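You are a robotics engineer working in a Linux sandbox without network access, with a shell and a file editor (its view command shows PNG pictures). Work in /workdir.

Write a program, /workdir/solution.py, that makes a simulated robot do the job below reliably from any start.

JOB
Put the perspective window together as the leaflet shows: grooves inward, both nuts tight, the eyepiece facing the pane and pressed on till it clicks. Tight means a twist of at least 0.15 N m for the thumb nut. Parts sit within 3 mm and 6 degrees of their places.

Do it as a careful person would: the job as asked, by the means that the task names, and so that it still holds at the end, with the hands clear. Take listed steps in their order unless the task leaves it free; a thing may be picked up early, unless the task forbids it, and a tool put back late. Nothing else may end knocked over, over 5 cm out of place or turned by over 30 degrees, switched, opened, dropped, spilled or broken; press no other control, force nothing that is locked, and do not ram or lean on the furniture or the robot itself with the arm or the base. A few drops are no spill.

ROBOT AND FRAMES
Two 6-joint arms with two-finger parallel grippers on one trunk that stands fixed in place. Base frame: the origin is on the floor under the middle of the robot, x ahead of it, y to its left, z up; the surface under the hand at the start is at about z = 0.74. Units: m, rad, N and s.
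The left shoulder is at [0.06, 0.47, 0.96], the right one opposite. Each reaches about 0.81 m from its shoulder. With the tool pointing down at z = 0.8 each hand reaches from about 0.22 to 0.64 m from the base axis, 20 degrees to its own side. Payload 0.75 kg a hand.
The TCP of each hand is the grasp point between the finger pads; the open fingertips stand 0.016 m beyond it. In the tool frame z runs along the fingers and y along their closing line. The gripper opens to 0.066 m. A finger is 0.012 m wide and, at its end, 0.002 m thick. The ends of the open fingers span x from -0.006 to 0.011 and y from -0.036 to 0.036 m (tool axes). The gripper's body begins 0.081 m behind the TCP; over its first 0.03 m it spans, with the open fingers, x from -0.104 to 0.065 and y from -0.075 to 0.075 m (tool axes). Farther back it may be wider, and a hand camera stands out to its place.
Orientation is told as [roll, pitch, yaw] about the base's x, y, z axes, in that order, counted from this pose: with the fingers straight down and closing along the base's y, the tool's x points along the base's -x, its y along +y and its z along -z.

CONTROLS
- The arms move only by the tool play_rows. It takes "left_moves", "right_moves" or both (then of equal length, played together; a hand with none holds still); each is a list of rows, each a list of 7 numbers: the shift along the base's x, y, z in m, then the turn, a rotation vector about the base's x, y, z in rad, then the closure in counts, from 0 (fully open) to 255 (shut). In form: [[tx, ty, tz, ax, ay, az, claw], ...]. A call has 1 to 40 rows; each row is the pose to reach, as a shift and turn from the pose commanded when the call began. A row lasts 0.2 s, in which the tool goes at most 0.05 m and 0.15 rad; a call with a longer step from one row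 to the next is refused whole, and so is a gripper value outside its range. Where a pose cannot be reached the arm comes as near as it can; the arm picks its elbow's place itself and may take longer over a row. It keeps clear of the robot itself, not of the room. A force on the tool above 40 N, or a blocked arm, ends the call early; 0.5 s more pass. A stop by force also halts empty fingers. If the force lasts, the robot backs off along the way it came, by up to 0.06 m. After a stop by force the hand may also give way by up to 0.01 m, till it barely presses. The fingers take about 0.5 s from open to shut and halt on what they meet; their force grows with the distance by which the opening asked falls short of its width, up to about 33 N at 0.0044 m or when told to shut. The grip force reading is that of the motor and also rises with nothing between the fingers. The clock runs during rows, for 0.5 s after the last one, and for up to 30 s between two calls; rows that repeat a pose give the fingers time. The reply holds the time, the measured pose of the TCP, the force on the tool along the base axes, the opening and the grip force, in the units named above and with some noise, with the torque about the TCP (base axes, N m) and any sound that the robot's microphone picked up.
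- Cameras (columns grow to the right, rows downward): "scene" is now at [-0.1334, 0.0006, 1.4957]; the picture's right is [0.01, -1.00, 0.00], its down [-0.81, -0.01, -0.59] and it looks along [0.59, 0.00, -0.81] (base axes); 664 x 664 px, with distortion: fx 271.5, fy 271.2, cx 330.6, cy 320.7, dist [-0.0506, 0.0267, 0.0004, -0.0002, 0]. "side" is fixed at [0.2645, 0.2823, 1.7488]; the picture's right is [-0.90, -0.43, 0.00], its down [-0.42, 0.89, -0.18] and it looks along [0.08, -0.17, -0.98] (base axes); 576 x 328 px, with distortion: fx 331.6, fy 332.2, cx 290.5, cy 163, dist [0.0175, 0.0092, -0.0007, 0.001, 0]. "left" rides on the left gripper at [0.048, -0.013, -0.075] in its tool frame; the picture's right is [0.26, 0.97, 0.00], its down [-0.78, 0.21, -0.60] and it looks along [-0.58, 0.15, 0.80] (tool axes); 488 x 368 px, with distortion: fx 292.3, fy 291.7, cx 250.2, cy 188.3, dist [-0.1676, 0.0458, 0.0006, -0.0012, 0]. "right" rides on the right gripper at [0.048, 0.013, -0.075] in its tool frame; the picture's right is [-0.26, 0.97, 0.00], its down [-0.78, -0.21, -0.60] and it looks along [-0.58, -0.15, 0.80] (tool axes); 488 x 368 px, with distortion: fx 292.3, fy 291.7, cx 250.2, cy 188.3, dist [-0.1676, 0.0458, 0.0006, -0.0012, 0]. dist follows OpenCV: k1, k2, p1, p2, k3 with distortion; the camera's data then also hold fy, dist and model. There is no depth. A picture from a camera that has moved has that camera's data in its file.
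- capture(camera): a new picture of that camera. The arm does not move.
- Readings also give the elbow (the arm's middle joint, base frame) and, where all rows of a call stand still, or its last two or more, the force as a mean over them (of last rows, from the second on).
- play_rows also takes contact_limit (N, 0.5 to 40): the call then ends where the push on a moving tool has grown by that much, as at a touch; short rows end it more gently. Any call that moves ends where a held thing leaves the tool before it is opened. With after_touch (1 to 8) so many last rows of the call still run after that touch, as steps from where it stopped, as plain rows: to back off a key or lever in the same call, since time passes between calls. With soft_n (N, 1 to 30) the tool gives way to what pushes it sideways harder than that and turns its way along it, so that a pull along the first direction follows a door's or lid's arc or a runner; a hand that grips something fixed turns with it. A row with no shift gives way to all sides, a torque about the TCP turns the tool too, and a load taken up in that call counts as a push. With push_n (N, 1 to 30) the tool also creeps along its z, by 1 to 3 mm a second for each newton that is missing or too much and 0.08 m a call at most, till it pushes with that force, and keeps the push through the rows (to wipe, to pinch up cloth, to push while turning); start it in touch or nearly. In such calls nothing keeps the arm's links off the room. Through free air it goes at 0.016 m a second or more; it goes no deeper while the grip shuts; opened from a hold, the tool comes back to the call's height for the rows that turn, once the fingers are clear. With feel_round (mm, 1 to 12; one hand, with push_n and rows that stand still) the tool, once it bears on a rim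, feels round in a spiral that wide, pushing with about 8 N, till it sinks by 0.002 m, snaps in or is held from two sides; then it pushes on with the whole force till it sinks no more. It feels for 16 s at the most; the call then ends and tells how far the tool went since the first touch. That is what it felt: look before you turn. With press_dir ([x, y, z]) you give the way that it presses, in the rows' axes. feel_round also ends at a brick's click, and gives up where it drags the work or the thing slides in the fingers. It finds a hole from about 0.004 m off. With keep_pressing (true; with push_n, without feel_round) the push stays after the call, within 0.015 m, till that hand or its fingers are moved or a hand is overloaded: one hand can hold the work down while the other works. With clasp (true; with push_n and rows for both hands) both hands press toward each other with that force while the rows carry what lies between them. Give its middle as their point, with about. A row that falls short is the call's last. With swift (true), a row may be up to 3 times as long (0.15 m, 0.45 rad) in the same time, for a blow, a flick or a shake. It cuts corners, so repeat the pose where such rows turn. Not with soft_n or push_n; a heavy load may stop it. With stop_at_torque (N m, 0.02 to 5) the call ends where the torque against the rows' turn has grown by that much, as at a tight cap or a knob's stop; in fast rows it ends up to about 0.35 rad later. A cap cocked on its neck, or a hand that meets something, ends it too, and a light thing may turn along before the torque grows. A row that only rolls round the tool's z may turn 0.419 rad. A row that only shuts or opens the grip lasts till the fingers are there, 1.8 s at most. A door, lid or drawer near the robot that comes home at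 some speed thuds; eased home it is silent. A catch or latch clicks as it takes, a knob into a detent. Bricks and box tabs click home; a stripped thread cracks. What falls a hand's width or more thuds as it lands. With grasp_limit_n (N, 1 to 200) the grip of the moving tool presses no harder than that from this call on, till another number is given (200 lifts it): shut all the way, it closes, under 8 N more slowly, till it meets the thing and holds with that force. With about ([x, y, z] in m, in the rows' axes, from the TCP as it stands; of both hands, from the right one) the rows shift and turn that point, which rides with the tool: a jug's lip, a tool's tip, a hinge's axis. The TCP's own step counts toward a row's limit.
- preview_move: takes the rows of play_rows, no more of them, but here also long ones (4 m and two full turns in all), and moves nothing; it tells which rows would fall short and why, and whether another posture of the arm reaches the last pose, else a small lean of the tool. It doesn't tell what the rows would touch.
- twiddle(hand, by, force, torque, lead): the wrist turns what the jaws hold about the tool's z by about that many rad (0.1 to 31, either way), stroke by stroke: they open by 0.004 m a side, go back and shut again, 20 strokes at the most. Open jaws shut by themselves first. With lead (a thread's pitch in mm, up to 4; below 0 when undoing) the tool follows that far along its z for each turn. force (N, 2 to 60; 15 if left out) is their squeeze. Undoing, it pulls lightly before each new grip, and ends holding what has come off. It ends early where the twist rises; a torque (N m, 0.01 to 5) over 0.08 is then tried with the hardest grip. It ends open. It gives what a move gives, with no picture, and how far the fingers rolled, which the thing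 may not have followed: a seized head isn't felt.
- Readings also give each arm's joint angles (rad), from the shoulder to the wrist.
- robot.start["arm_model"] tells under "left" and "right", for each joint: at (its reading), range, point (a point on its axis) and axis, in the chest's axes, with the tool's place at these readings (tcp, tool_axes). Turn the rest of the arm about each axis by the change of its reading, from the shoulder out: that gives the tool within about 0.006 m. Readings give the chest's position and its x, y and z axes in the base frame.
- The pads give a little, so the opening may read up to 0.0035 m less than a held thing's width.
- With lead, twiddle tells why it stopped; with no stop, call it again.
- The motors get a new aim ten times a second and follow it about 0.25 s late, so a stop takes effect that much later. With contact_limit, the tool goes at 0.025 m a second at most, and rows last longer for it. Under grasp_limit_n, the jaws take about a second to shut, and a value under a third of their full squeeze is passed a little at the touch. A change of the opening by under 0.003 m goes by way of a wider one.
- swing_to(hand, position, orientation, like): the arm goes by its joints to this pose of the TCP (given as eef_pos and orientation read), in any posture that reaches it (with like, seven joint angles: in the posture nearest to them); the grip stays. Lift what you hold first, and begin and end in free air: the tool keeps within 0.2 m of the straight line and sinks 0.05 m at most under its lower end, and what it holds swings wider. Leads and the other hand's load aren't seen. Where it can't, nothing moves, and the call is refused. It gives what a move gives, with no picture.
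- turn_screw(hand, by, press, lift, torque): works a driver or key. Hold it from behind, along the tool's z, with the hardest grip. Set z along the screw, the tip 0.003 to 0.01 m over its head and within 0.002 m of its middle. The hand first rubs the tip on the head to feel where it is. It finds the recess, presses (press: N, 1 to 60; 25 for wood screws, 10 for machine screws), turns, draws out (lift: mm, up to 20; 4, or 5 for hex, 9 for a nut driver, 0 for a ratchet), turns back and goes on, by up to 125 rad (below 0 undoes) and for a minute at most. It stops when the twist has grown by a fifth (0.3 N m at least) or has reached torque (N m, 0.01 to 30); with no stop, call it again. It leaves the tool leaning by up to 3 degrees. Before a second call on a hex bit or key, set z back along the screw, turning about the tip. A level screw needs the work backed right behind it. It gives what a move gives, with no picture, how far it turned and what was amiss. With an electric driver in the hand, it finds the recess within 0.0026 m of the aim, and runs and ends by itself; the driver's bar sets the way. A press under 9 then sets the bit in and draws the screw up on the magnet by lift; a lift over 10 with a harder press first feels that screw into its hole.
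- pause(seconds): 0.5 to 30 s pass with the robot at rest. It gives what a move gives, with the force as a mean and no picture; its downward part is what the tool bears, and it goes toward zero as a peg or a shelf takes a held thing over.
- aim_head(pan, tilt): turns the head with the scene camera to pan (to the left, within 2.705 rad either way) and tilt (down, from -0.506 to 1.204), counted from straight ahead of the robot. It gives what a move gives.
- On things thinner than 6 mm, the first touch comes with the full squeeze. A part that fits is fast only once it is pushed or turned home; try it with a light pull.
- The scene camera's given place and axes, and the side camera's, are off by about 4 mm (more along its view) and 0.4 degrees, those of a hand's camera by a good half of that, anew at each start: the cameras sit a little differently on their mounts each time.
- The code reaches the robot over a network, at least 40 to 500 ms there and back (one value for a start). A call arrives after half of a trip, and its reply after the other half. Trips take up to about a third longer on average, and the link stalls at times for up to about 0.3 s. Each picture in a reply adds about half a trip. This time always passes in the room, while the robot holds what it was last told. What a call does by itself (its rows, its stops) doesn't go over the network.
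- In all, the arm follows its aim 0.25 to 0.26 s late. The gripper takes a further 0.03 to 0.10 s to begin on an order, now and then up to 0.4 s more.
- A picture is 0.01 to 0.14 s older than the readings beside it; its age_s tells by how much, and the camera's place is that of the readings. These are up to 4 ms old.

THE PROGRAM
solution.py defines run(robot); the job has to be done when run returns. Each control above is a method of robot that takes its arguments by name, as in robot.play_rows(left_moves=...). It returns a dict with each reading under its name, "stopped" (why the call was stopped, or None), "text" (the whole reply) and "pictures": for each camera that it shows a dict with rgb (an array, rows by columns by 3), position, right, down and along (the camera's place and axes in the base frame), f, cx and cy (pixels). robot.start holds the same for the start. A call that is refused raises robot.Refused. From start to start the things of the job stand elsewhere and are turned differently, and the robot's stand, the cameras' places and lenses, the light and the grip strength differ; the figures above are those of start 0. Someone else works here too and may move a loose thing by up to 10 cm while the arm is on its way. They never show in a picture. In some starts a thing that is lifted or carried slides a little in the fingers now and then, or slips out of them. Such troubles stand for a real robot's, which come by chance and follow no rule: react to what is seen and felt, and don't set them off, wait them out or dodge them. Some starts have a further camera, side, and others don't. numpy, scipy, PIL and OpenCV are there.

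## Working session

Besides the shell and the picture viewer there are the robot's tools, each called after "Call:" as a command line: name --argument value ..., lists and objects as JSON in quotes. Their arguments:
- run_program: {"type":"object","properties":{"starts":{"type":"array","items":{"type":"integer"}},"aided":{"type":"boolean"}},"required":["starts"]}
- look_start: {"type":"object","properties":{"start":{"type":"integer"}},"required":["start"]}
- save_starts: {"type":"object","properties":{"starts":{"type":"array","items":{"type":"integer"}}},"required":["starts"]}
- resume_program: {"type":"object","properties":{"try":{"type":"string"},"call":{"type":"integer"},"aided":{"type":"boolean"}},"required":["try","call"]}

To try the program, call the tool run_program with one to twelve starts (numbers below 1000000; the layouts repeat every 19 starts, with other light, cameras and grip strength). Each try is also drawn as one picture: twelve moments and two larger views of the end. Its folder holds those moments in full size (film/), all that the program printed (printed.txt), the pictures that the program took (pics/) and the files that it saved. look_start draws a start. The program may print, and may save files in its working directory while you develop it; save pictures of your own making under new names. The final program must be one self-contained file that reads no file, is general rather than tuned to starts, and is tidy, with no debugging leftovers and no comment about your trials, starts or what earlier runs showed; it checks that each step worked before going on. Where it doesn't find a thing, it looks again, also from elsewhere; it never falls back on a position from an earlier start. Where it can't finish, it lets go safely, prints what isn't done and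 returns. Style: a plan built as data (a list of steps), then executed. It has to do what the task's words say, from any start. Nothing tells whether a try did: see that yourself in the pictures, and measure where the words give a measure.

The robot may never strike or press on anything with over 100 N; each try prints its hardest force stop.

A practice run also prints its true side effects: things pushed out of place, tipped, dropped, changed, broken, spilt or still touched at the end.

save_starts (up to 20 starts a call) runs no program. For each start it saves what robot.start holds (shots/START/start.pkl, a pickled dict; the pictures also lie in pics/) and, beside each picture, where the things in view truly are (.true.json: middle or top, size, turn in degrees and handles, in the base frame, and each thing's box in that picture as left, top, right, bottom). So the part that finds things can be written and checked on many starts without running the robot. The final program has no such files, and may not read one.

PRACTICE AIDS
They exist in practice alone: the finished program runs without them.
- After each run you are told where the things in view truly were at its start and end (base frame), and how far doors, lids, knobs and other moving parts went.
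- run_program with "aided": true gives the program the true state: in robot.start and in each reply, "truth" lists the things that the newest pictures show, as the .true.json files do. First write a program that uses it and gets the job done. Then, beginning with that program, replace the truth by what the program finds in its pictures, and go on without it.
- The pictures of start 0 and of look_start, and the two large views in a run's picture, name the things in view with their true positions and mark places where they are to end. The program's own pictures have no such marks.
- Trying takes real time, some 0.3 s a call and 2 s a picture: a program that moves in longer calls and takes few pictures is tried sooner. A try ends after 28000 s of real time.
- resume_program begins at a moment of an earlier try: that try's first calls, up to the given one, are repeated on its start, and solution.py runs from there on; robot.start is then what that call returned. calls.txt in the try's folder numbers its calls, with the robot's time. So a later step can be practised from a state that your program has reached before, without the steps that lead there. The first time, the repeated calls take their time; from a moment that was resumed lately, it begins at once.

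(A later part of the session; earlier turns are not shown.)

```bash
cd /workdir && cat src/04_parts.py src/05_view.py
```

```text
BASE_TOP, MORTISE_X, MORTISE_Y, SIGHT_Y = 0.022, 0.076, 0.048, -0.052
TENON, UPRIGHT_TOP, STUD_TOP, STUD_X = 0.014, 0.134, 0.155, -0.003
PANE_HEIGHT, RAIL_THICK, NUT_HEIGHT, POST_TOP, PIN_TOP = 0.119, 0.010, 0.014, 0.048, 0.058


def base_shape():
    s = Shape().box(span(0.105), span(0.078), (0, BASE_TOP))
    s.rect(span(0.008), span(0.040), BASE_TOP + 0.0002, dark=-1)
    s.rect(span(0.00525), span(0.00525, SIGHT_Y), BASE_TOP, 0.0015, 1)
    for x in span(MORTISE_X):
        s.rect(span(0.00675, x), span(0.00675, MORTISE_Y), BASE_TOP, 0.0015, 1)
    return s


def upright_shape():
    """The groove is in the face toward +x."""
    s = Shape().block(span(0.01), span(0.01), (TENON, UPRIGHT_TOP)).box(span(0.0065), span(0.0065), (0, TENON), 0.002)
    s.rect(span(0.01), span(0.01), TENON, 0.002)
    top = ((0.01, 0.004), (0.01, 0.01), (-0.01, 0.01), (-0.01, -0.01), (0.01, -0.01), (0.01, -0.004), (0.003, -0.004), (0.003, 0.004))
    s.loop([(x, y, UPRIGHT_TOP) for x, y in top], 0.0015)
    for sign in (1, -1):
        s.line((0.01, sign * 0.0023, TENON), (0.01, sign * 0.0023, UPRIGHT_TOP - 0.008), darker=(0, -sign, 0))
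        for x in span(0.01):
            s.line((x, sign * 0.01, TENON), (x, sign * 0.01, UPRIGHT_TOP))
    return s.rod((STUD_X, 0, UPRIGHT_TOP), 0.0029, STUD_TOP - UPRIGHT_TOP, count=10, rims=(1,))


def pane_shape():
    s = Shape(0.006).box(span(0.0725), span(0.002), (0, PANE_HEIGHT))
    s.solids.clear()
    for k in range(-3, 4):
        s.bar((0.02 * k, 0, 0.001), (0.02 * k, 0, PANE_HEIGHT - 0.001), (0.0006, 0.0021, 0))
    for z in PANE_HEIGHT / 2 + 0.02 * np.arange(-2, 3):
        s.bar((-0.07, 0, z), (0.07, 0, z), (0, 0.0021, 0.0006))
    return s


def rail_shape():
    s = Shape().box(span(0.092), span(0.01), (0, RAIL_THICK), 0.0025)
    for x in span(MORTISE_X - STUD_X):
        s.ring((x, 0, RAIL_THICK), 0.00375, count=14, dark=1)
    return s


def rest_shape():
    s = Shape().box(span(0.07), span(0.022), (0, 0.004))
    for x in span(0.05):
        s.box(span(0.005, x), span(0.022), (0.004, 0.014))
    return s


def post_shape():
    s = Shape(0.0015).box(span(0.008), span(0.008), (TENON, POST_TOP)).box(span(0.005), span(0.005), (0, TENON))
    return s.rod((0, 0, POST_TOP), 0.004, 0.009, count=16)


def eyepiece_shape():
    """The disc faces along y."""
    return Shape().rod((0, 0, 0), 0.009, 0.013, count=30).rod((0, -0.003, 0.026), 0.014, 0.006, axis=1, count=44)


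def nut_shape():
    s = Shape().rod((0, 0, 0.003), 0.0125, NUT_HEIGHT - 0.003, count=44).block(span(0.006), span(0.006), (0, 0.003))
    return s.ring((0, 0, NUT_HEIGHT), 0.003, count=14, dark=1)


def leaflet_shape():
    """A board that leans back from its foot toward +y."""
    s = Shape()
    for k in range(9):
        s.block(span(0.21), (0.015 * k, 0.015 * k + 0.02), (0.03 * k, 0.03 * k + 0.03))
    return s


SHAPES = {'leaflet': leaflet_shape(), 'base': base_shape(), 'upright': upright_shape(), 'pane': pane_shape(), 'rail': rail_shape(),
          'nut': nut_shape(), 'post': post_shape(), 'eyepiece': eyepiece_shape(), 'rail rest': rest_shape(),
          'upright holder': Shape().box(span(0.08), span(0.04), (0, 0.022)).rect(span(0.00675, 0.055), span(0.00675), 0.022, 0.0015, 1),
          'pane holder': Shape().box(span(0.085), span(0.04), (0, 0.026))}


def finger_shape(sign):
    s = Shape()
    for sections in ((((-0.0055, 0.0075), (0, 0.003), 0.0165), ((-0.021, 0.02), (0.003, 0.024), -0.036)),
                     (((-0.02, 0.023), (0.004, 0.028), -0.034), ((-0.024, 0.027), (0.007, 0.031), -0.043),
                      ((-0.024, 0.021), (0.003, 0.031), -0.072))):
        s.hull([(x, sign * y, z) for xs, ys, z in sections for x in xs for y in ys])
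    return s


FINGERS = {sign: finger_shape(sign) for sign in (1, -1)}
PALM = (Shape().block(span(0.024), span(0.079), (-0.098, -0.072)).block((-0.11, -0.02), span(0.032), (-0.14, -0.088))
        .block(span(0.03), span(0.03), (-0.23, -0.098)).block((0.02, 0.06), span(0.026), (-0.096, -0.074)))


def hand_shapes(width, whole):
    """What of a hand can cover things in a picture, with poses in the tool's frame."""
    return [(shape, pose((0, sign * width / 2, 0))) for sign, shape in FINGERS.items()] + [(PALM, np.eye(4))] * whole


def hand_balls(width):
    """Balls that fill a hand: rows of centre and radius in the tool's frame."""
    balls = [(x, y, -0.085, 0.017) for x in span(0.012) for y in np.linspace(-0.066, 0.066, 7)]
    balls += [(0.048, y, -0.085, 0.015) for y in span(0.013)] + [(-0.082, y, -0.11, 0.028) for y in span(0.012)]
    balls += [(-0.045, 0, -0.122, 0.03), (0, 0, -0.122, 0.032), (0, 0, -0.16, 0.036)]
    for z, half, thick in ((0.015, 0.007, 0.003), (0.007, 0.007, 0.006), (-0.002, 0.008, 0.009), (-0.014, 0.01, 0.014),
                           (-0.028, 0.013, 0.022), (-0.043, 0.014, 0.03), (-0.06, 0.011, 0.03)):
        balls += [(x, y, z, thick / 2) for x in span(half, 0.002) for y in span((width + thick) / 2)]
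    return np.array(balls)


# ---------------------------------------------------------------- pictures

def merit(found):
    return found['fit'] - 0.004 * found['surprise']


def recognised(found):
    return found['fit'] > 0.45 and found['surprise'] < 30 and found['count'] > 25


class View:
    """One picture with its lens; `m` is always a thing's pose in the camera's frame."""

    def __init__(self, camera, picture):
        self.camera, self.rgb = camera, np.asarray(picture['rgb'])
        self.focal = np.array([picture['f'], picture.get('fy', picture['f'])])
        self.centre = np.array([picture['cx'], picture['cy']])
        self.dist = np.array(picture.get('dist', np.zeros(5)), float)
        axes = np.array([picture[k] for k in ('right', 'down', 'along')], float).T
        self.given = pose(picture['position'], Rotation.from_matrix(axes).as_matrix())
        self.size = np.array(self.rgb.shape[1::-1])
        mix = np.array([[0.33, 0.34, 0.33], [1.1, -1.1, 0], [0.3, 0.3, -0.6]], np.float32)
        tones = cv2.GaussianBlur(self.rgb.astype(np.float32) @ mix.T, (0, 0), 0.7)
        self.slopes = cv2.Scharr(tones, -1, 1, 0) / 32, cv2.Scharr(tones, -1, 0, 1) / 32

    def pixels(self, points):
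        depth = np.maximum(points[..., 2], 1e-3)
        x, y = points[..., 0] / depth, points[..., 1] / depth
        r2 = np.minimum(x * x + y * y, 4)
        k1, k2, p1, p2 = self.dist[:4]
        scale = 1 + r2 * (k1 + k2 * r2) + 2 * (p2 * x + p1 * y)
        return np.stack([(x * scale + p2 * r2) * self.focal[0] + self.centre[0],
                         (y * scale + p1 * r2) * self.focal[1] + self.centre[1]], -1)

    def shows(self, points, blockers=()):
        """Which points, in the camera's frame, lie in the picture and are not covered."""
        uv = self.pixels(points)
        ok = (points[:, 2] > 0.02) & (uv > 3).all(1) & (uv < self.size - 4).all(1)
        for shape, m, grow in blockers:
            back = inv(m)
            ok[ok] = ~shape.hides(apply(back, points[ok]), back[:3, 3], grow)
        return ok

    def outline(self, shape, m, blockers, every=1):
        """The edge points in sight; for each its normal in the picture, and 1 or -1 if that points to the dark."""
        marks = shape.edges(inv(m)[:3, 3])[::every]
        marks = marks[self.shows(apply(m, marks[:, :3]), [(shape, m, -0.0002), *blockers])]
        points = marks[:, :3]
        uv = self.pixels(apply(m, points))
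        run, darker = (self.pixels(apply(m, points + way * 1e-4)) - uv for way in (marks[:, 3:6], marks[:, 6:]))
        normals = run[:, ::-1] * [-1, 1] / (norm(run)[:, None] + 1e-12)
        return points, np.c_[normals, np.sign(np.sum(normals * darker, 1))]

    def rates(self, m, points):
        """How the points move in the picture per unit of shift and turn of their thing."""
        uv = self.pixels(apply(m, points))
        return uv, np.stack([self.pixels(apply(m @ nudge(e), points)) - uv for e in np.eye(6) * 1e-5], -1) / 1e-5

    def contrast(self, uv, normals):
        """Strength of an edge across each normal, at several pixels for each."""
        gx, gy = (cv2.remap(g, uv.astype(np.float32), None, cv2.INTER_LINEAR) for g in self.slopes)
        nx, ny, dark = normals.astype(np.float32).T[:, :, None, None]
        across = gx * nx + gy * ny
        return np.maximum(norm(across) - 0.7 * norm(gy * nx - gx * ny), 0) * ((across * dark)[..., 0] <= 0)

    def nearest_edges(self, uv, normals, reach):
        steps = np.arange(-int(2 * reach) - 2, int(2 * reach) + 3) * 0.5
        g = self.contrast(uv[:, None] + steps[:, None] * normals[:, None, :2], normals)
        inner = g[:, 1:-1]
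        strength = np.where((inner >= g[:, :-2]) & (inner > g[:, 2:]), inner ** 2 / (inner ** 2 + 16), 0)
        i, j = np.arange(len(g)), (strength * np.exp(-(steps[1:-1] / reach) ** 2)).argmax(1)
        a, b, c = g[i, j], g[i, j + 1], g[i, j + 2]
        return steps[j + 1] + 0.25 * np.clip((a - c) / np.minimum(a - 2 * b + c, -1e-6), -1, 1), strength[i, j]

    def refine(self, shape, m, expected, trust, blockers, reaches):
        """Draws the model onto the nearest edges. Gives the pose, its information and the share that fits."""
        for reach in reaches:
            points, normals = self.outline(shape, m, blockers)
            if len(points) < 12:
                return None
            uv, rates = self.rates(m, points)
            jac = np.einsum('ni,nij->nj', normals[:, :2], rates)
            offset, strength = self.nearest_edges(uv, normals, reach)
            prior, step = between(expected, m), np.zeros(6)
            for _ in range(3):
                weight = strength / (1 + ((offset - jac @ step) / (0.35 * reach)) ** 2) ** 2
                weight *= 1 / (0.25 + weight.sum() / 250)
                info = jac.T @ (jac * weight[:, None])
                step = np.linalg.solve(info + trust, jac.T @ (weight * offset) - trust @ prior)
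            m = m @ nudge(step)
        miss = offset - jac @ step
        return {'pose': m, 'info': info, 'pull': jac.T @ (weight * miss), 'count': len(miss),
                'fit': float(np.mean(strength * (abs(miss) < 0.9)))}

    def locate(self, shape, expected, cov, blockers):
        """The best match of a shape among the poses that the covariance allows."""
        points, normals = self.outline(shape, expected, blockers)
        if len(points) < 12:
            return None
        trust = np.linalg.inv(cov)
        some = slice(None, None, 1 + len(points) // 160)
        uv, rates = self.rates(expected, points[some])
        root = np.linalg.cholesky(cov)
        _, spread, modes = np.linalg.svd((rates @ root).reshape(-1, 6) / np.sqrt(len(uv)), full_matrices=False)
        starts = [expected]
        if spread[0] > 1.0:
            modes = modes[spread > 0.6]
            rng = np.random.default_rng(0)
            draws = rng.normal(0, 1.25, (int(np.clip(np.prod(np.maximum(2.5 * spread, 1)) * 12, 60, 4000)), len(modes)))
            shifts = rates @ root @ modes.T

            def rating(draws):
                g = self.contrast(uv[:, None] + (shifts @ draws.T).transpose(0, 2, 1), normals[some])
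                return (g / (g + 5)).mean(0) - 0.004 * np.sum(draws ** 2, 1)

            for _ in range(2):
                best = draws[np.argsort(-rating(draws))[:30]]
                draws = np.repeat(best, 20, 0)
                draws = np.vstack([best, draws + rng.normal(0, 1, draws.shape) * 1.2 / spread[:len(modes)].clip(2)])
            picks = []
            for draw in draws[np.argsort(-rating(draws))[:150]]:
                if len(picks) < 3 and all(norm((draw - p) * spread[:len(modes)]) > 2.5 for p in picks):
                    picks.append(draw)
            starts = [expected @ nudge(root @ modes.T @ p) for p in picks]
        found = [self.refine(shape, m, expected, trust, blockers, (3, 2.5, 2, 1.5, 1.5)) for m in starts]
        found = [f for f in found if f]
        for f in found:
            off = between(expected, f['pose'])
            f['surprise'] = float(off @ trust @ off)
        return max(found, key=merit, default=None)
```

```bash
cd /workdir && cat src/06_world.py src/07_arm.py
```

```text
# ---------------------------------------------------------------- what is known

class Thing:
    """A part or fixture. It rides on its parent: None (the room), a hand's name or another thing."""

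    def __init__(self, name):
        self.name, self.kind = name, name.rstrip(' 12')
        self.shape = SHAPES[self.kind]
        self.core = self.shape.core(80)
        self.parent, self.anchor, self.found = None, np.eye(4), False
        self.vague = False  # found by its colour, with its turn still unknown


class World:
    """Kalman filter over joint offsets, camera mounts and the poses of things."""

    def __init__(self, things):
        self.things = {name: Thing(name) for name in things}
        keys = ['left', 'right', 'left lens', 'right lens', 'scene lens', 'shake', *self.things]
        self.slot = {key: slice(6 * i, 6 * i + 6) for i, key in enumerate(keys)}
        self.x, self.cov = np.zeros(6 * len(keys)), np.zeros((6 * len(keys),) * 2)
        self.readings, self.widths, self.mounts = {}, {}, {}
        for side in SIDES:
            self.forget(side, (0.018, 0.012, 0.016, 0.035, 0.04, 0.045))
            self.forget(side + ' lens', (0.0018, 0.0018, 0.003, 0.004, 0.004, 0.004))
        self.forget('scene lens', (0.004, 0.004, 0.008, 0.007, 0.007, 0.007))

    def forget(self, key, sigma):
        s = self.slot[key]
        self.x[s] = self.cov[s, :] = self.cov[:, s] = 0
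        self.loosen(key, sigma)

    def loosen(self, key, sigma):
        s = self.slot[key]
        self.cov[s, s] += np.diag(np.square(sigma))

    def unsettle(self, name, about, sigma):
        """A thing may have shifted and turned by sigma, in the axes and about the origin of a pose in the room."""
        s, lever = self.slot[name], adjoint(inv(self.where(name)) @ about)
        self.cov[s, s] += lever @ np.diag(np.square(sigma)) @ lever.T

    def offsets(self, side):
        return self.x[self.slot[side]]

    def frame(self, key):
        """Pose of a hand or thing in the room, and its twist per unit of each unknown."""
        if key is None:
            return np.eye(4), np.zeros((6, len(self.x)))
        if key in SIDES:
            q = self.readings[key] + self.offsets(key)
            jac = np.zeros((6, len(self.x)))
            jac[:, self.slot[key]] = joint_twists(key, q)
            return forward(key, q), jac
        thing = self.things[key]
        return self.extend(*self.frame(thing.parent), thing.anchor, key)

    def extend(self, m, jac, anchor, key):
        m = m @ anchor @ nudge(self.x[self.slot[key]])
        jac[:, self.slot[key]] += adjoint(m)
        return m, jac

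    def root(self, name):
        parent = self.things[name].parent
        return self.root(parent) if parent in self.things else name

    def known(self):
        return [t for t in self.things.values() if self.things[self.root(t.name)].found]

    def missing(self):
        return [t.name for t in self.things.values() if t.parent is None and not t.found]

    def lose(self, name):
        self.things[name].parent, self.things[name].found = None, False

    def where(self, key):
        return self.frame(key)[0]

    def eye(self, view):
        if view.camera in SIDES:
            lens = self.extend(*self.frame(view.camera), self.mounts[view.camera], view.camera + ' lens')
        else:
            lens = self.extend(*self.frame(None), view.given, 'scene lens')
        return self.extend(*lens, np.eye(4), 'shake')

    def mount(self, side):
        return self.mounts[side] @ nudge(self.x[self.slot[side + ' lens']])

    @staticmethod
    def relative(a, b):
        return inv(a[0]) @ b[0], adjoint(inv(b[0])) @ (b[1] - a[1])

    def doubt(self, a, b):
        """Standard deviations of b's pose relative to a, in b's axes."""
        jac = self.relative(self.frame(a), self.frame(b))[1]
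        return np.sqrt(np.diag(jac @ self.cov @ jac.T))

    def put(self, name, parent, m, sigma):
        """Starts afresh with a thing at pose m on its parent."""
        thing = self.things[name]
        thing.parent, thing.anchor, thing.found = parent, m, True
        self.forget(name, sigma)

    def hand_over(self, name, parent):
        """The thing stays where it is but rides on another parent from now on."""
        m, jac = self.relative(self.frame(parent), self.frame(name))
        s, change = self.slot[name], np.eye(len(self.x))
        change[s] = jac
        self.cov = change @ self.cov @ change.T
        self.things[name].parent, self.things[name].anchor, self.x[s] = parent, m, 0

    def fuse(self, model, measured, info, pull=0.0):
        """Takes in a measured relative pose; model() gives the predicted one and its rates."""
        before = self.x.copy()
        for _ in range(3):
            m, jac = model()
            gain = self.cov @ jac.T @ np.linalg.inv(np.eye(6) + info @ jac @ self.cov @ jac.T)
            self.x = before + gain @ (pull + info @ (between(m, measured) + jac @ (self.x - before)))
        self.cov = self.cov - gain @ info @ jac @ self.cov
        self.cov = (self.cov + self.cov.T) / 2

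    def constrain(self, parent, name, m, sigma):
        """Takes in that a thing lies at m from its parent, as far as sigma says."""
        self.fuse(lambda: self.relative(self.frame(parent), self.frame(name)), m, np.diag(1 / np.square(sigma)))

    def blockers(self, view, but=None):
        back = inv(self.eye(view)[0])
        found = [(t.shape, back @ self.where(t.name), -0.0002) for t in self.known() if t.name != but]
        for side in SIDES:
            tool = back @ self.where(side)
            found += [(shape, tool @ m, 0.001) for shape, m in hand_shapes(self.widths[side], side != view.camera)]
        return found

    def match(self, view, name, turn=np.eye(4)):
        m, jac = self.relative(self.eye(view), self.frame(name))
        jac = adjoint(inv(turn)) @ jac
        cov = jac @ self.cov @ jac.T + np.diag([1e-9] * 3 + [1e-7] * 3)
        return view.locate(self.things[name].shape, m @ turn, cov, self.blockers(view, name))

    def turn(self, name, turn):
        """Takes a thing's frame to be turned, and keeps what is known about its place."""
        thing, s, change = self.things[name], self.slot[name], np.eye(len(self.x))
        thing.anchor, self.x[s], change[s, s] = thing.anchor @ nudge(self.x[s]) @ turn, 0, adjoint(inv(turn))
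        self.cov = change @ self.cov @ change.T

    def accept(self, view, name, found):
        self.fuse(lambda: self.relative(self.eye(view), self.frame(name)), found['pose'], found['info'], found['pull'])

    def foresee(self, view, q, name, against):
        """The variances of a thing's pose against another after a picture from the posture q."""
        side, now = view.camera, self.readings[view.camera]
        wanted = self.relative(self.frame(against), self.frame(name))[1]
        self.readings[side], cov, keys = q - self.offsets(side), self.cov.copy(), {name, against} & set(self.things)
        for key in keys:
            cov[self.slot[key], self.slot[key]] += np.diag([0.002] * 3 + [0.02] * 3) ** 2
        for key in keys:
            m, jac = self.relative(self.eye(view), self.frame(key))
            points, normals = view.outline(self.things[key].shape, m, self.blockers(view, key), 3)
            if len(points) > 10:
                rows = np.einsum('ni,nij->nj', normals[:, :2], view.rates(m, points)[1])
                info = rows.T @ rows / (0.25 + len(rows) / 120)
                cov = cov - cov @ jac.T @ np.linalg.solve(np.eye(6) + info @ jac @ cov @ jac.T, info @ jac @ cov)
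        self.readings[side] = now
        return np.diag(wanted @ cov @ wanted.T)

    def new_picture(self):
        self.forget('shake', (0.0002, 0.0002, 0.0003, 0.001, 0.001, 0.0007))
        for name in self.things:
            self.loosen(name, (0.0001, 0.0001, 0.00003, 0.0003, 0.0003, 0.001))

    # Room to move

    def carried(self, side):
        return [t for t in self.things.values() if t.parent == side]

    def body(self, side, postures, width, load=()):
        """Centres (posture, ball, xyz) and radii of the balls that fill an arm and its load."""
        elbow, wrist, tool, _ = chain(side, postures)
        balls = np.vstack([hand_balls(width)] + [np.c_[points, 0 * points[:, 0]] for points in load])
        hand = apply_each(tool, balls[:, :3])
        fore = np.linspace(wrist, elbow, 7, axis=1)
        return np.hstack([hand, fore]), np.r_[balls[:, 3], np.full(7, 0.045)]

    def load(self, side):
        back = inv(self.where(side))
        return [apply(back @ self.where(t.name), t.shape.skin()) for t in self.carried(side)]

    def obstacles(self, ignore=()):
        return [(t.shape, self.where(t.name)) for t in self.known() if t.name not in ignore and t.parent not in SIDES]

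    def clearance(self, side, postures, width=None, load=None, obstacles=None, other=None):
        """For each posture, the least gap between the arm with its load and anything else.

        `other` holds the postures of the other arm to keep away from; its present one if left out.
        """
        width = self.widths[side] if width is None else width
        centres, radii = self.body(side, np.reshape(postures, (-1, 6)), width, self.load(side) if load is None else load)
        gaps = centres[..., 2] - TABLE
        low, high = centres.min((0, 1)), centres.max((0, 1))
        for shape, m in self.obstacles() if obstacles is None else obstacles:
            if norm(np.maximum(low - m[:3, 3], m[:3, 3] - high).clip(0)) < np.abs(shape.boxes).max() * 1.8 + 0.08:
                gaps = np.minimum(gaps, shape.distance(apply(inv(m), centres)))
        gaps = (gaps - radii).min(1)
        mate = MATE[side]
        for q in [self.readings[mate] + self.offsets(mate)] if other is None else other:
            theirs, sizes = self.body(mate, [q], self.widths[mate], self.load(mate))
            apart = cdist(centres.reshape(-1, 3), theirs[0]) - sizes
            gaps = np.minimum(gaps, (apart.min(1).reshape(len(centres), -1) - radii).min(1) - 0.02)
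        return gaps


# ---------------------------------------------------------------- moving

STICTION = np.array([0.0055, 0.014, 0.006, 0.003, 0.004, 0.007])
STIFFNESS = np.array([45.0, 210.0, 225.0, 14.0, 40.0, 12.0])
DITHER = (0, 1.5, -1.3, 1.05, -0.8, 0.55, -0.3, 0, 0)
FREE = np.zeros(3)


class Arm:
    """Drives one arm to true poses, against the sag, give and friction of its joints."""

    def __init__(self, job, side):
        self.job, self.side, self.world = job, side, job.world
        self.claw, self.aim, self.trim = 0, None, np.zeros(6)

    @property
    def joints(self):
        return self.world.readings[self.side] + self.world.offsets(self.side)

    @property
    def tool(self):
        return self.world.where(self.side)

    @property
    def width(self):
        return self.world.widths[self.side]

    def sag(self, q):
        elbow, wrist, tool, _ = chain(self.side, q)
        levers = np.diff([SHOULDER[self.side], elbow, wrist, tool[:3, 3]], axis=0) @ [np.cos(q[0]), np.sin(q[0]), 0]
        return np.array([0, levers @ [0.055, 0.027, 0.015], levers @ [0, 0.036, 0.015], 0, levers[2] * 0.015, 0])

    def aim_for(self, q):
        return q - self.world.offsets(self.side) - self.sag(q) + self.trim

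    def give(self, q, force, point):
        """How far the joints must be led for a point of the tool to push with a force."""
        lever = apply(forward(self.side, q), point)
        return joint_twists(self.side, q).T @ np.r_[force, np.cross(lever, force)] / STIFFNESS

    def relax(self):
        """Commands the pose in which the arm is, so that the command is known and nothing is pushed."""
        self.aim = self.aim_for(self.joints)
        m = forward(self.side, self.aim)
        self.job.call('swing_to', hand=self.side, position=m[:3, 3].tolist(),
                      orientation=Rotation.from_matrix(m[:3, :3] @ FINGERS_DOWN).as_euler('xyz').tolist())

    def rows(self, aims):
        start, self.aim, turn, rows = forward(self.side, self.aim), aims[-1], np.zeros(3), []
        for m in forward(self.side, np.array(aims)):
            short = rotvec(m[:3, :3] @ start[:3, :3].T)
            turn = min(short, short * (1 - 2 * np.pi / max(norm(short), 1e-9)), key=lambda v: norm(v - turn))
            rows.append([*map(float, m[:3, 3] - start[:3, 3]), *map(float, turn), self.claw])
        return rows

    def roll(self, angle, step=0.4, **options):
        """Turns the last joint alone to an angle."""
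        end = np.r_[self.aim[:5], angle]
        aims = np.linspace(self.aim, end, int(abs(angle - self.aim[5]) / step) + 2)[1:]
        reply = self.job.call('play_rows', **{self.side + '_moves': self.rows([*aims, end])}, **options)
        if reply['stopped']:
            self.relax()
        return reply

    def play(self, aims, claw=None, **options):
        """Plays the aims as rows, one for each, or more where the step is too long for one."""
        self.claw = self.claw if claw is None else claw
        postures, last = [], self.aim
        for aim in aims:
            tools = forward(self.side, np.linspace(last, aim, 9))
            shift, turn = norm(np.diff(tools[:, :3, 3], axis=0)), norm(np.diff(tools[:, :3, :3], axis=0).reshape(8, 9))
            count = int(8 * max(shift.max() / 0.044, turn.max() / np.sqrt(2) / 0.135)) + 1
            postures += list(np.linspace(last, aim, count + 1)[1:])
            last = aim
        for first in range(0, len(postures), 40):
            reply = self.job.call('play_rows', **{self.side + '_moves': self.rows(postures[first:first + 40])}, **options)
            if reply['stopped'] or abs(self.aim_for(self.joints) - self.aim).max() > 0.25:
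                self.relax()
                break
        return reply

    def lead(self, legs, point=(0, 0, 0), force=FREE):
        """Aims for legs of (tool pose, force, rows): each joint is led by its friction and by what the force takes."""
        last, q = self.tool, self.joints
        ahead, aims = self.aim - self.aim_for(q) - self.give(q, force, point), []
        for target, push, count in legs:
            for share in np.arange(1, count + 1) / count:
                before, q = q, solve(self.side, blend(last, target, share))
                if slack(q) < -0.12:
                    raise Trouble('a move is out of reach')
                ahead = np.clip(ahead + 4 * (q - before), -STICTION, STICTION)
                aims.append(self.aim_for(q) + ahead + self.give(q, force + (push - force) * share, point))
            last, force = target, push
        return aims

    def work(self, legs, point=(0, 0, 0), force=FREE, **options):
        aims = self.lead(legs, point, force)
        return self.play(aims + aims[-1:], **options)

    def glide(self, target, step=0.01, **options):
        way = between(self.tool, target)
        return self.work([(target, FREE, int(max(norm(way[:3]), 0.2 * norm(way[3:])) / step) + 2)], **options)

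    def rise(self, height):
        return self.glide(raised(self.tool, height), 0.005)

    def settle(self, target, within=0.001, point=(0, 0, 0), tries=5):
        """Shakes the friction out of the joints, and corrects till the point of the tool is where it should be."""
        q = solve(self.side, target)
        for attempt in range(tries):
            self.play([self.aim_for(q) + k * STICTION for k in DITHER])
            miss = norm(apply(self.tool, point) - apply(target, point))
            if miss < within * (1 + attempt / tries):
                break
            self.trim = (self.trim + 0.4 * (q - self.joints)).clip(-0.012, 0.012)
        return miss

    def lifted(self, q, height):
        """A posture with the tool higher up, drawn in toward the shoulder as far as reach asks."""
        tool = raised(forward(self.side, q), height)
        inward = np.array([-np.cos(q[0]), -np.sin(q[0]), 0])
        options = solve(self.side, np.array([pose(inward * d) @ tool for d in np.arange(0, 0.2, 0.01)]))
        return options[np.argmax(slack(options) > 0)]

    def route(self, goal, width=None):
        """Postures that lead to the goal without touching anything, or None."""
        world, start = self.world, self.joints
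        load, obstacles = world.load(self.side), world.obstacles()
        ends = forward(self.side, [start, goal])[:, :3, 3]
        room = world.clearance(self.side, [start, goal], width, load, obstacles)

        def free(a, b):
            postures = np.linspace(a, b, int(abs(a - b) @ [0.55, 0.55, 0.4, 0.25, 0.25, 0.1] / 0.02) + 2)
            away = cdist(forward(self.side, postures)[:, :3, 3], ends)
            need = np.minimum((room - 0.004 + 0.2 * away).min(1), 0.025)
            return slack(b) > -0.1 and (world.clearance(self.side, postures, width, load, obstacles) > need).all()

        if free(start, goal):
            return [goal]
        heights = (0.03, 0.06, 0.1, 0.15, 0.2)
        outs = [start] + [q for q in (self.lifted(start, h) for h in heights) if free(start, q)]
        ins = [goal] + [q for q in (self.lifted(goal, h) for h in heights) if free(goal, q)]
        for i, j in sorted(itertools.product(range(len(outs)), range(len(ins))), key=sum)[1:]:
            if free(outs[i], ins[j]):
                return [outs[i], ins[j], goal]
        rng = np.random.default_rng(0)
        for _ in range(60):
            a, b = outs[rng.integers(len(outs))], ins[rng.integers(len(ins))]
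            via = a + (b - a) * rng.random(6) + rng.normal((0, -0.45, 0.1, 0, 0, 0), (0.2, 0.3, 0.3, 0.1, 0.3, 0.3))
            via = via.clip(JOINT_LOW, JOINT_HIGH)
            if free(a, via) and free(via, b):
                return [a, via, b, goal]
        return None

    def travel(self, target, claw=None, tail=DITHER):
        goal = solve(self.side, target)
        width = None if claw is None else max(self.width, OPEN * (1 - claw / 255))
        route = self.route(goal, width) if slack(goal) > -0.05 else None
        if route is None:
            raise Trouble('no free way for the %s arm' % self.side)
        self.trim *= 0.5
        aims = [self.aim_for(q) for q in route]
        reply = self.play(aims + [aims[-1] + k * STICTION for k in tail], claw)
        if reply['stopped']:
            raise Trouble('the %s arm was stopped: %s' % (self.side, reply['stopped']))

    def grip(self, claw, **options):
        return self.play([self.aim] * 3, claw, **options)
```

```bash
cd /workdir && cat src/08_search.py src/09_job.py
```

```text
# ---------------------------------------------------------------- finding things by their colours

# Log red and blue against green, and log brightness, all counted from the table's.
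PALETTE = {'table': [(0, 0, 0.15), (0, 0, -0.15), (0.04, 0, -0.35), (0.08, -0.02, -0.55)],
           'pale': [(0.25, -0.16, 0), (0.36, -0.2, 0.2), (0.4, -0.27, -0.05), (0.45, -0.35, -0.35),
                    (0.47, -0.52, -0.55), (0.55, -0.6, -0.9)],
           'red': [(0.52, -0.2, -0.1), (0.58, -0.25, -0.35), (0.66, -0.3, -0.65), (0.75, -0.35, -1.0)],
           'brass': [(0.13, -0.15, 0.45), (0.12, -0.35, 0.55), (0.27, -0.6, 0.3), (0.28, -0.65, -0.2), (0.38, -0.9, 0),
                     (0.45, -1.1, -0.5), (0.5, -1.0, -0.9)],
           'dark': [(0.2, 0.05, -0.85), (0.35, 0.08, -1.1), (0.3, 0.08, -1.5), (0.5, 0.05, -1.6)],
           'glass': [(0.1, 0.1, -0.05), (0.17, 0.1, -0.35), (0.28, 0.05, -0.3)],
           'white': [(0.16, 0.1, 0.7), (0.18, 0.08, 0.4)]}
MATERIAL = {'base': 'red', 'rail': 'red', 'nut': 'brass', 'eyepiece': 'dark', 'pane': 'glass'}
REGION = ((0.12, 0.9), (-0.75, 0.75))
SMALL = 0.02


def inset(outline, points):
    """How far points lie inside an outline of half planes."""
    return -(points[..., :2] @ outline[:, :2].T + outline[:, 2]).max(-1)


class Chart:
    """A picture sorted into materials. What is accounted for gets covered up."""

    def __init__(self, view, eye):
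        self.view, self.back = view, inv(eye)
        logs = np.log(cv2.GaussianBlur(view.rgb.astype(np.float32), (0, 0), 0.6) + 8)
        tones = np.dstack([logs[..., 0] - logs[..., 1], logs[..., 2] - logs[..., 1], logs.mean(2)])
        self.open = np.pad(np.ones(np.subtract(tones.shape[:2], 2), np.uint8), 1)
        at = self.at(grid((0.3, 0.7, 0.006), (-0.55, 0.55, 0.006), (TABLE, 1)))
        samples = tones[at][self.open[at] > 0]
        samples = samples[(samples[:, 0] < -0.06) & (samples[:, 2] > 4)]
        self.reliable = len(samples) > 100
        scale = np.float32([1 / 0.055, 1 / 0.1, 1 / 0.25])
        tones = (tones - (np.median(samples, 0) if self.reliable else 0)) * scale
        apart = [np.min([cv2.transform((tones - np.float32(shade) * scale) ** 2, np.ones((1, 3))) for shade in shades], 0)
                 for shades in PALETTE.values()]
        nearest = np.argmin(apart + [np.full_like(apart[0], 12)], 0)
        self.shows = {material: nearest == k for k, material in enumerate(PALETTE)}
        top = cv2.findNonZero(cv2.morphologyEx(self.shows['table'].astype(np.uint8), cv2.MORPH_OPEN, np.ones((7, 7))))
        if top is not None:
            self.open *= cv2.fillConvexPoly(np.zeros_like(self.open), cv2.convexHull(top), 1)

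    def at(self, points):
        uv = np.clip(self.view.pixels(apply(self.back, points)) + 0.5, 0, self.view.size - 1).astype(int)
        return uv[..., 1], uv[..., 0]

    def cover(self, points, margin):
        """Covers the convex hull of some points."""
        points = apply(self.back, points)
        points = points[points[:, 2] > 0.005]
        if len(points) > 2:
            hull = cv2.convexHull(np.clip(self.view.pixels(points), -3000, 3000).round().astype(np.int32))
            cv2.fillConvexPoly(self.open, hull, 0)
            cv2.polylines(self.open, [hull], True, 0, 1 + int(2 * margin * self.view.focal[0] / points[:, 2].mean()))

    def patch(self, material, within=None):
        """The convex hull of the largest patch of a material, as if it lay in the table's plane."""
        points = grid((*REGION[0], 0.004), (*REGION[1], 0.004), (TABLE, 1))
        shown = self.shows[material][self.at(points)] & (within is None or inset(within, points) > 0.02)
        shown = shown.reshape(len(set(points[:, 1])), -1).astype(np.uint8)
        count, patches, stats, _ = cv2.connectedComponentsWithStats(cv2.morphologyEx(shown, cv2.MORPH_OPEN, np.ones((3, 3))))
        if count < 2:
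            raise Trouble('nothing %s is in sight' % material)
        return ConvexHull(points[patches.ravel() == 1 + stats[1:, cv2.CC_STAT_AREA].argmax(), :2])

    def leaflet(self, table):
        """The leaflet stands on the long near side of the white patch."""
        hull = self.patch('white', table)
        corners = hull.points[hull.vertices]
        sides = np.roll(corners, -1, 0) - corners
        along = sides[np.argmax(-sides[:, 1] - 2 * abs(sides[:, 0]))]
        local = corners @ spin(2, bearing(along))[:2, :2]
        foot = local[local[:, 1] < local[:, 1].min() + 0.03]
        return flat(0, 0, TABLE, bearing(along)) @ pose(((foot[:, 0].min() + foot[:, 0].max()) / 2, foot[:, 1].min(), 0))

    def bare(self, points):
        """Of the points in plain sight, the share that shows the bare table."""
        at = self.at(points)
        return np.sum(self.open[at] * self.shows['table'][at]) / max(self.open[at].sum(), len(points) / 2)

    def gain(self, things):
        right = np.any([self.shows[MATERIAL.get(t.kind, 'pale')] for t in things], 0)
        return np.select([right, self.shows['table']], [1, -1], -0.2).astype(np.float32) * self.open

    def search(self, group, table):
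        """Poses on the table in which a group of (thing, pose) shows its colours, with their scores, the best first."""
        probes = [(self.gain([t for t, _ in group]), apply(group[0][1], group[0][0].core))]
        probes += [(self.gain([t]), apply(m, t.core[:40])) for t, m in group[1:]]
        core = probes[0][1]
        size = norm(core[:, :2]).max()
        ring = Shape.spokes(2, 16) * (size + 0.006 + core[:, 2].max() / 2) + core.mean(0)

        def score(poses):
            fill = np.hstack([gain[self.at(apply_each(poses, points))] for gain, points in probes]).mean(1)
            around = self.at(apply_each(poses, ring))
            return fill - np.mean(probes[0][0][around] > 0, 1) - np.clip(0.5 - self.shows['table'][around].mean(1), 0, 1)

        step, swing = (0.004, 1.57) if size < SMALL else (0.009, 0.2)
        places = grid((*REGION[0], step), (*REGION[1], step), (TABLE, 1))
        places = places[inset(table, places) > -0.012]
        near = sum(np.sum(gain[self.at(places[:, None] + points[:10] * (0.5, 0.5, 1))] > 0, 1) for gain, points in probes)
        places = places[np.argsort(-near)[:300]]
        poses = flat(places[:, :1], places[:, 1:2], TABLE, np.arange(0, 6.25, swing)).reshape(-1, 4, 4)
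        scores, found = score(poses), []
        x, y, yaw = grid(*[(-1, 1.1, 1 / 3)] * 3).T
        while len(found) < 4 and scores.max() > max([0.1] + [s - 0.3 for _, s in found]):
            best = poses[scores.argmax()]
            scores[(norm(poses[:, :2, 3] - best[:2, 3]) < 0.02 + size / 3) & (size * abs(wrap(yaw_of(poses) - yaw_of(best))) < 0.06)] = -1
            fine = score(best @ flat(x * step, y * step, 0, yaw * min(swing, 0.2)))
            top = fine > fine.max() - 0.03
            found.append((best @ flat(x[top].mean() * step, y[top].mean() * step, 0, yaw[top].mean() * min(swing, 0.2)), fine.max()))
        return found


THINGS = ('leaflet', 'base', 'upright holder', 'pane holder', 'rail rest', 'rail', 'upright 1', 'upright 2', 'pane',
          'nut 1', 'nut 2', 'post', 'eyepiece')
KIT = {'upright 1': ('upright holder', flat(0, 0, 0.008, -np.pi / 2)), 'pane': ('pane holder', flat(0, 0, 0.006)),
       'upright 2': ('upright holder', flat(-0.055, 0, 0.008, -np.pi / 2)), 'rail': ('rail rest', flat(0, 0, 0.014))}
GUESSES = {'base': turned(2), 'upright': turned(4), 'post': turned(6, np.pi / 2), 'eyepiece': turned(10, np.pi)}
SLIP = (0.0015, 0.0001, 0.0015, 0.002, 0.025, 0.002)
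LOOKOUTS = [(spot, turn) for turn in (0.0, 0.8, -0.8) for spot in
            ((0.52, 0.36), (0.52, 0.08), (0.32, 0.15), (0.33, 0.45), (0.56, -0.12), (0.34, -0.1), (0.5, -0.4))]
PARKED = {'left': (0.3, 0.42, 1.08), 'right': (0.3, -0.42, 1.08)}


class Job:
    def __init__(self, robot):
        self.robot, self.world = robot, World(THINGS)
        self.arms = {side: Arm(self, side) for side in SIDES}
        self.shaken, self.table, self.fitted, self.dismissed = set(), None, {}, []
        for name, (holder, m) in KIT.items():
            self.world.put(name, holder, m, (0.001, 0.001, 0.0003, 0.008, 0.008, 0.015))
        self.note(robot.start)
        self.lens_bias, self.views = {}, {side: View(side, robot.start['pictures'][side]) for side in SIDES}
        for side in SIDES:
            tool, given = forward(side, self.world.readings[side]), self.views[side].given
            self.world.mounts[side] = pose(LENS[side], tool[:3, :3].T @ given[:3, :3])
            self.lens_bias[side] = given[:3, 3] - apply(tool, LENS[side])
        for arm in self.arms.values():
            arm.relax()

    def note(self, reply):
        self.reply = reply
        for side in SIDES:
            axes = Rotation.from_euler('xyz', reply[side + '_orientation']).as_matrix() @ FINGERS_DOWN
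            self.read(side, pose(reply[side + '_eef_pos'], axes))
            self.world.widths[side] = reply[side + '_width']

    def read(self, side, tool):
        q = solve(side, tool)
        moved = abs(q - self.world.readings.get(side, q)).max()
        self.world.loosen(side, np.sqrt(moved) * np.array([4, 6, 8, 10, 10, 10]) * 1e-4)
        self.world.readings[side] = q

    def call(self, control, **arguments):
        reply = getattr(self.robot, control)(**arguments)
        self.note(reply)
        self.shaken |= {side for side in SIDES if side + '_moves' in arguments or arguments.get('hand') == side}
        return reply

    def picture(self, camera):
        return self.take_in(camera, self.robot.capture(camera=camera)['pictures'][camera])

    def take_in(self, camera, picture):
        view = View(camera, picture)
        if camera in SIDES:
            self.read(camera, pose(-self.lens_bias[camera]) @ view.given @ inv(self.world.mounts[camera]))
        self.world.new_picture()
        return view

    def follow(self, view, thing, closely=False):
        """Matches a thing against a picture and takes that in. A close look also tries its other turns."""
        world, turns = self.world, GUESSES.get(thing.kind, turned(1))[:None if closely else 1]
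        if thing.vague and not closely:
            return None
        if closely and thing.parent is None:
            world.loosen(thing.name, (0.002, 0.002, 0, 0, 0, 0.1 if len(turns) > 4 else 0.01))
        tried = [(world.match(view, thing.name, turn), turn, 0.03 * (k == 0)) for k, turn in enumerate(turns)]
        found, turn, _ = max(tried, key=lambda t: merit(t[0]) + t[2] if t[0] else -1)
        if not found or not recognised(found):
            return None
        thing.vague = False
        world.turn(thing.name, turn)
        world.accept(view, thing.name, found)
        return found

    def chart(self, view):
        chart = Chart(view, self.world.eye(view)[0])
        for side in SIDES:
            balls, own = hand_balls(self.world.widths[side]), side == view.camera
            points = balls[:, None, :3] + balls[:, None, 3:] * np.vstack([np.eye(3), -np.eye(3)])
            parts = np.where(balls[:, 2] < -0.07, 0, np.sign(balls[:, 1]))
            for part in (1, -1) if own else (1, -1, 0):
                chart.cover(apply(self.world.where(side), points[parts == part].reshape(-1, 3)), 0.003 if own else 0.02)
            elbow, wrist, tool, _ = chain(side, self.arms[side].joints)
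            for a, b in () if own else ((SHOULDER[side], elbow), (elbow, wrist), (wrist, apply(tool, -0.12 * UP))):
                chart.cover(np.linspace(a, b, 8), 0.06)
        return chart

    def gone(self, chart, thing):
        """Whether the bare table shows where a thing should be."""
        world = self.world
        if thing.parent in SIDES or thing.kind in ('pane', 'leaflet'):
            return False
        m, jac = world.relative(world.eye(chart.view), world.frame(thing.name))
        blur = np.sqrt(np.trace((jac @ world.cov @ jac.T)[:3, :3]) / 2) + norm(m[:3, 3]) / chart.view.focal[0]
        return chart.bare(apply(world.where(thing.name), thing.core)) > 0.15 + 3 * blur / np.median(np.ptp(thing.core, axis=0))

    def find(self, chart, name):
        """Searches a picture for a missing thing with what rides on it."""
        world, view, thing = self.world, chart.view, self.world.things[name]
        group = [(t, inv(world.where(name)) @ world.where(t.name)) for t in world.things.values() if t is thing or t.parent == name]
        options, sigma = [], (0.005, 0.005, 0.0002, 0.002, 0.002, 0.06)
        for m, score in chart.search(sorted(group, key=lambda member: member[0] is not thing), self.table):
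            world.put(name, None, m, sigma)
            found = world.match(view, name)
            options.append((score + (merit(found) if found else 0), m))
        world.lose(name)
        score, m = max(options, key=lambda option: option[0], default=(0, None))
        if score > (0.7 if view.camera == 'scene' else 0.95 if norm(thing.core[:, :2]).max() < SMALL else 1.4):
            world.put(name, None, m, sigma)
            thing.vague = thing.kind in ('post', 'eyepiece')
            self.follow(view, thing)
        return [round(float(o[0]), 2) for o in options]

    def search(self, chart):
        world, covered = self.world, set()
        if self.table is None:
            self.table = chart.patch('table').equations
            world.put('leaflet', None, chart.leaflet(self.table), np.zeros(6))
        for points in self.dismissed:
            chart.cover(points, 0.003)
        for name in world.missing():
            chart.back = inv(world.eye(chart.view)[0])
            for thing in set(world.known()) - covered:
                covered.add(thing)
                for box in thing.shape.boxes:
                    chart.cover(apply(world.where(thing.name), list(itertools.product(*zip(*box)))), 0.003)
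            self.find(chart, name)

    def look(self, camera, closely=None, view=None):
        """Takes a picture, follows the known things in it and searches it for the missing ones.

        Gives the matches of those that were recognised.
        """
        world, view = self.world, view or self.picture(camera)
        while self.shaken:
            side = self.shaken.pop()
            for thing in world.carried(side):
                world.unsettle(thing.name, world.where(side), SLIP)
        seen = {t.name: self.follow(view, t, t.name == closely) for t in world.known() if t.kind != 'leaflet'}
        chart, complete = self.chart(view), not world.missing()
        gone = [t.name for t in world.known() if chart.reliable and self.gone(chart, t)]
        for name in gone:
            if world.things[name].parent not in gone:
                world.lose(name)
        if gone and complete:
            raise Trouble('the %s is not where it was' % gone[0])
        if chart.reliable:
            self.search(chart)
        return {name: found for name, found in seen.items() if found}

    def survey(self):
        """Looks over the table from the head, then from the hands, till nothing is missing."""
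        for side in SIDES:
            self.park(side)
        self.look('scene')
        for (x, y), turn in LOOKOUTS:
            if not self.world.missing():
                return
            side, spot = 'left' if y > 0 else 'right', np.array([x, y, TABLE])
            postures = self.viewpoints(side, spot, (0.3, 0.36), [turn])
            postures = postures[forward(side, postures)[:, 2, 3] > TABLE + 0.2]
            if len(postures):
                self.park(MATE[side])
                self.arms[side].travel(forward(side, postures[strain(postures).argmin()]), tail=(0, 0))
                self.look(side)
        if self.world.missing():
            raise Trouble('cannot find the ' + ' and the '.join(self.world.missing()))

    def park(self, side):
        if norm(self.arms[side].tool[:3, 3] - PARKED[side]) > 0.06:
            self.arms[side].travel(pose(PARKED[side], tool_axes(0.0)), tail=())

    def go(self, side, target, claw=None, **options):
        """Travels to a pose; the other arm makes way if it has to."""
        goal = solve(side, target)
        if self.world.clearance(side, goal, obstacles=())[0] < 0.015 or self.arms[side].route(goal) is None:
            self.park(MATE[side])
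        self.arms[side].travel(target, claw, **options)

    def viewpoints(self, side, spot, distances=(0.15, 0.2, 0.26, 0.34), turns=np.arange(-1.5, 1.6, 0.5)):
        """Postures from which a hand's camera looks at a spot."""
        mount, toward, tools = self.world.mount(side), bearing(spot - SHOULDER[side]), []
        for turn, lean in itertools.product(turns, (-0.3, 0.0, 0.3, 0.6)):
            for axes in (tool_axes(toward + turn, lean), tool_axes(toward + turn + np.pi, -lean - 0.9)):
                ray = axes @ mount[:3, :3] @ [0, -0.2, 1]
                tools += [pose(spot - ray / norm(ray) * far - axes @ mount[:3, 3], axes) for far in distances]
        postures = solve(side, np.array(tools))
        return postures[slack(postures) > 0.03]

    def inspect(self, side, name, against, spot=(0, 0, 0), other=None, closely=False):
        """Looks at a spot of a thing from where that tells most about its pose against a hand or another thing."""
        world, arm = self.world, self.arms[side]
        postures = np.vstack([arm.joints, self.viewpoints(side, apply(world.where(name), spot))])
        postures = postures[world.clearance(side, postures, other=other) > 0.025]
        postures = postures[::1 + len(postures) // 60]
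        costs = [np.sqrt(world.foresee(self.views[side], q, name, against) @ [1, 1, 0.3, 0.002, 0.002, 0.002])
                 * (1 + 0.06 * norm(q - arm.joints)) for q in postures]
        for q in postures[np.argsort(costs)[:8]]:
            there = abs(q - arm.joints).max() < 1e-6
            if there or arm.route(q) is not None:
                if not there:
                    arm.travel(forward(side, q), tail=(0, 0))
                return self.look(side, name if closely else None)
        return {}
```

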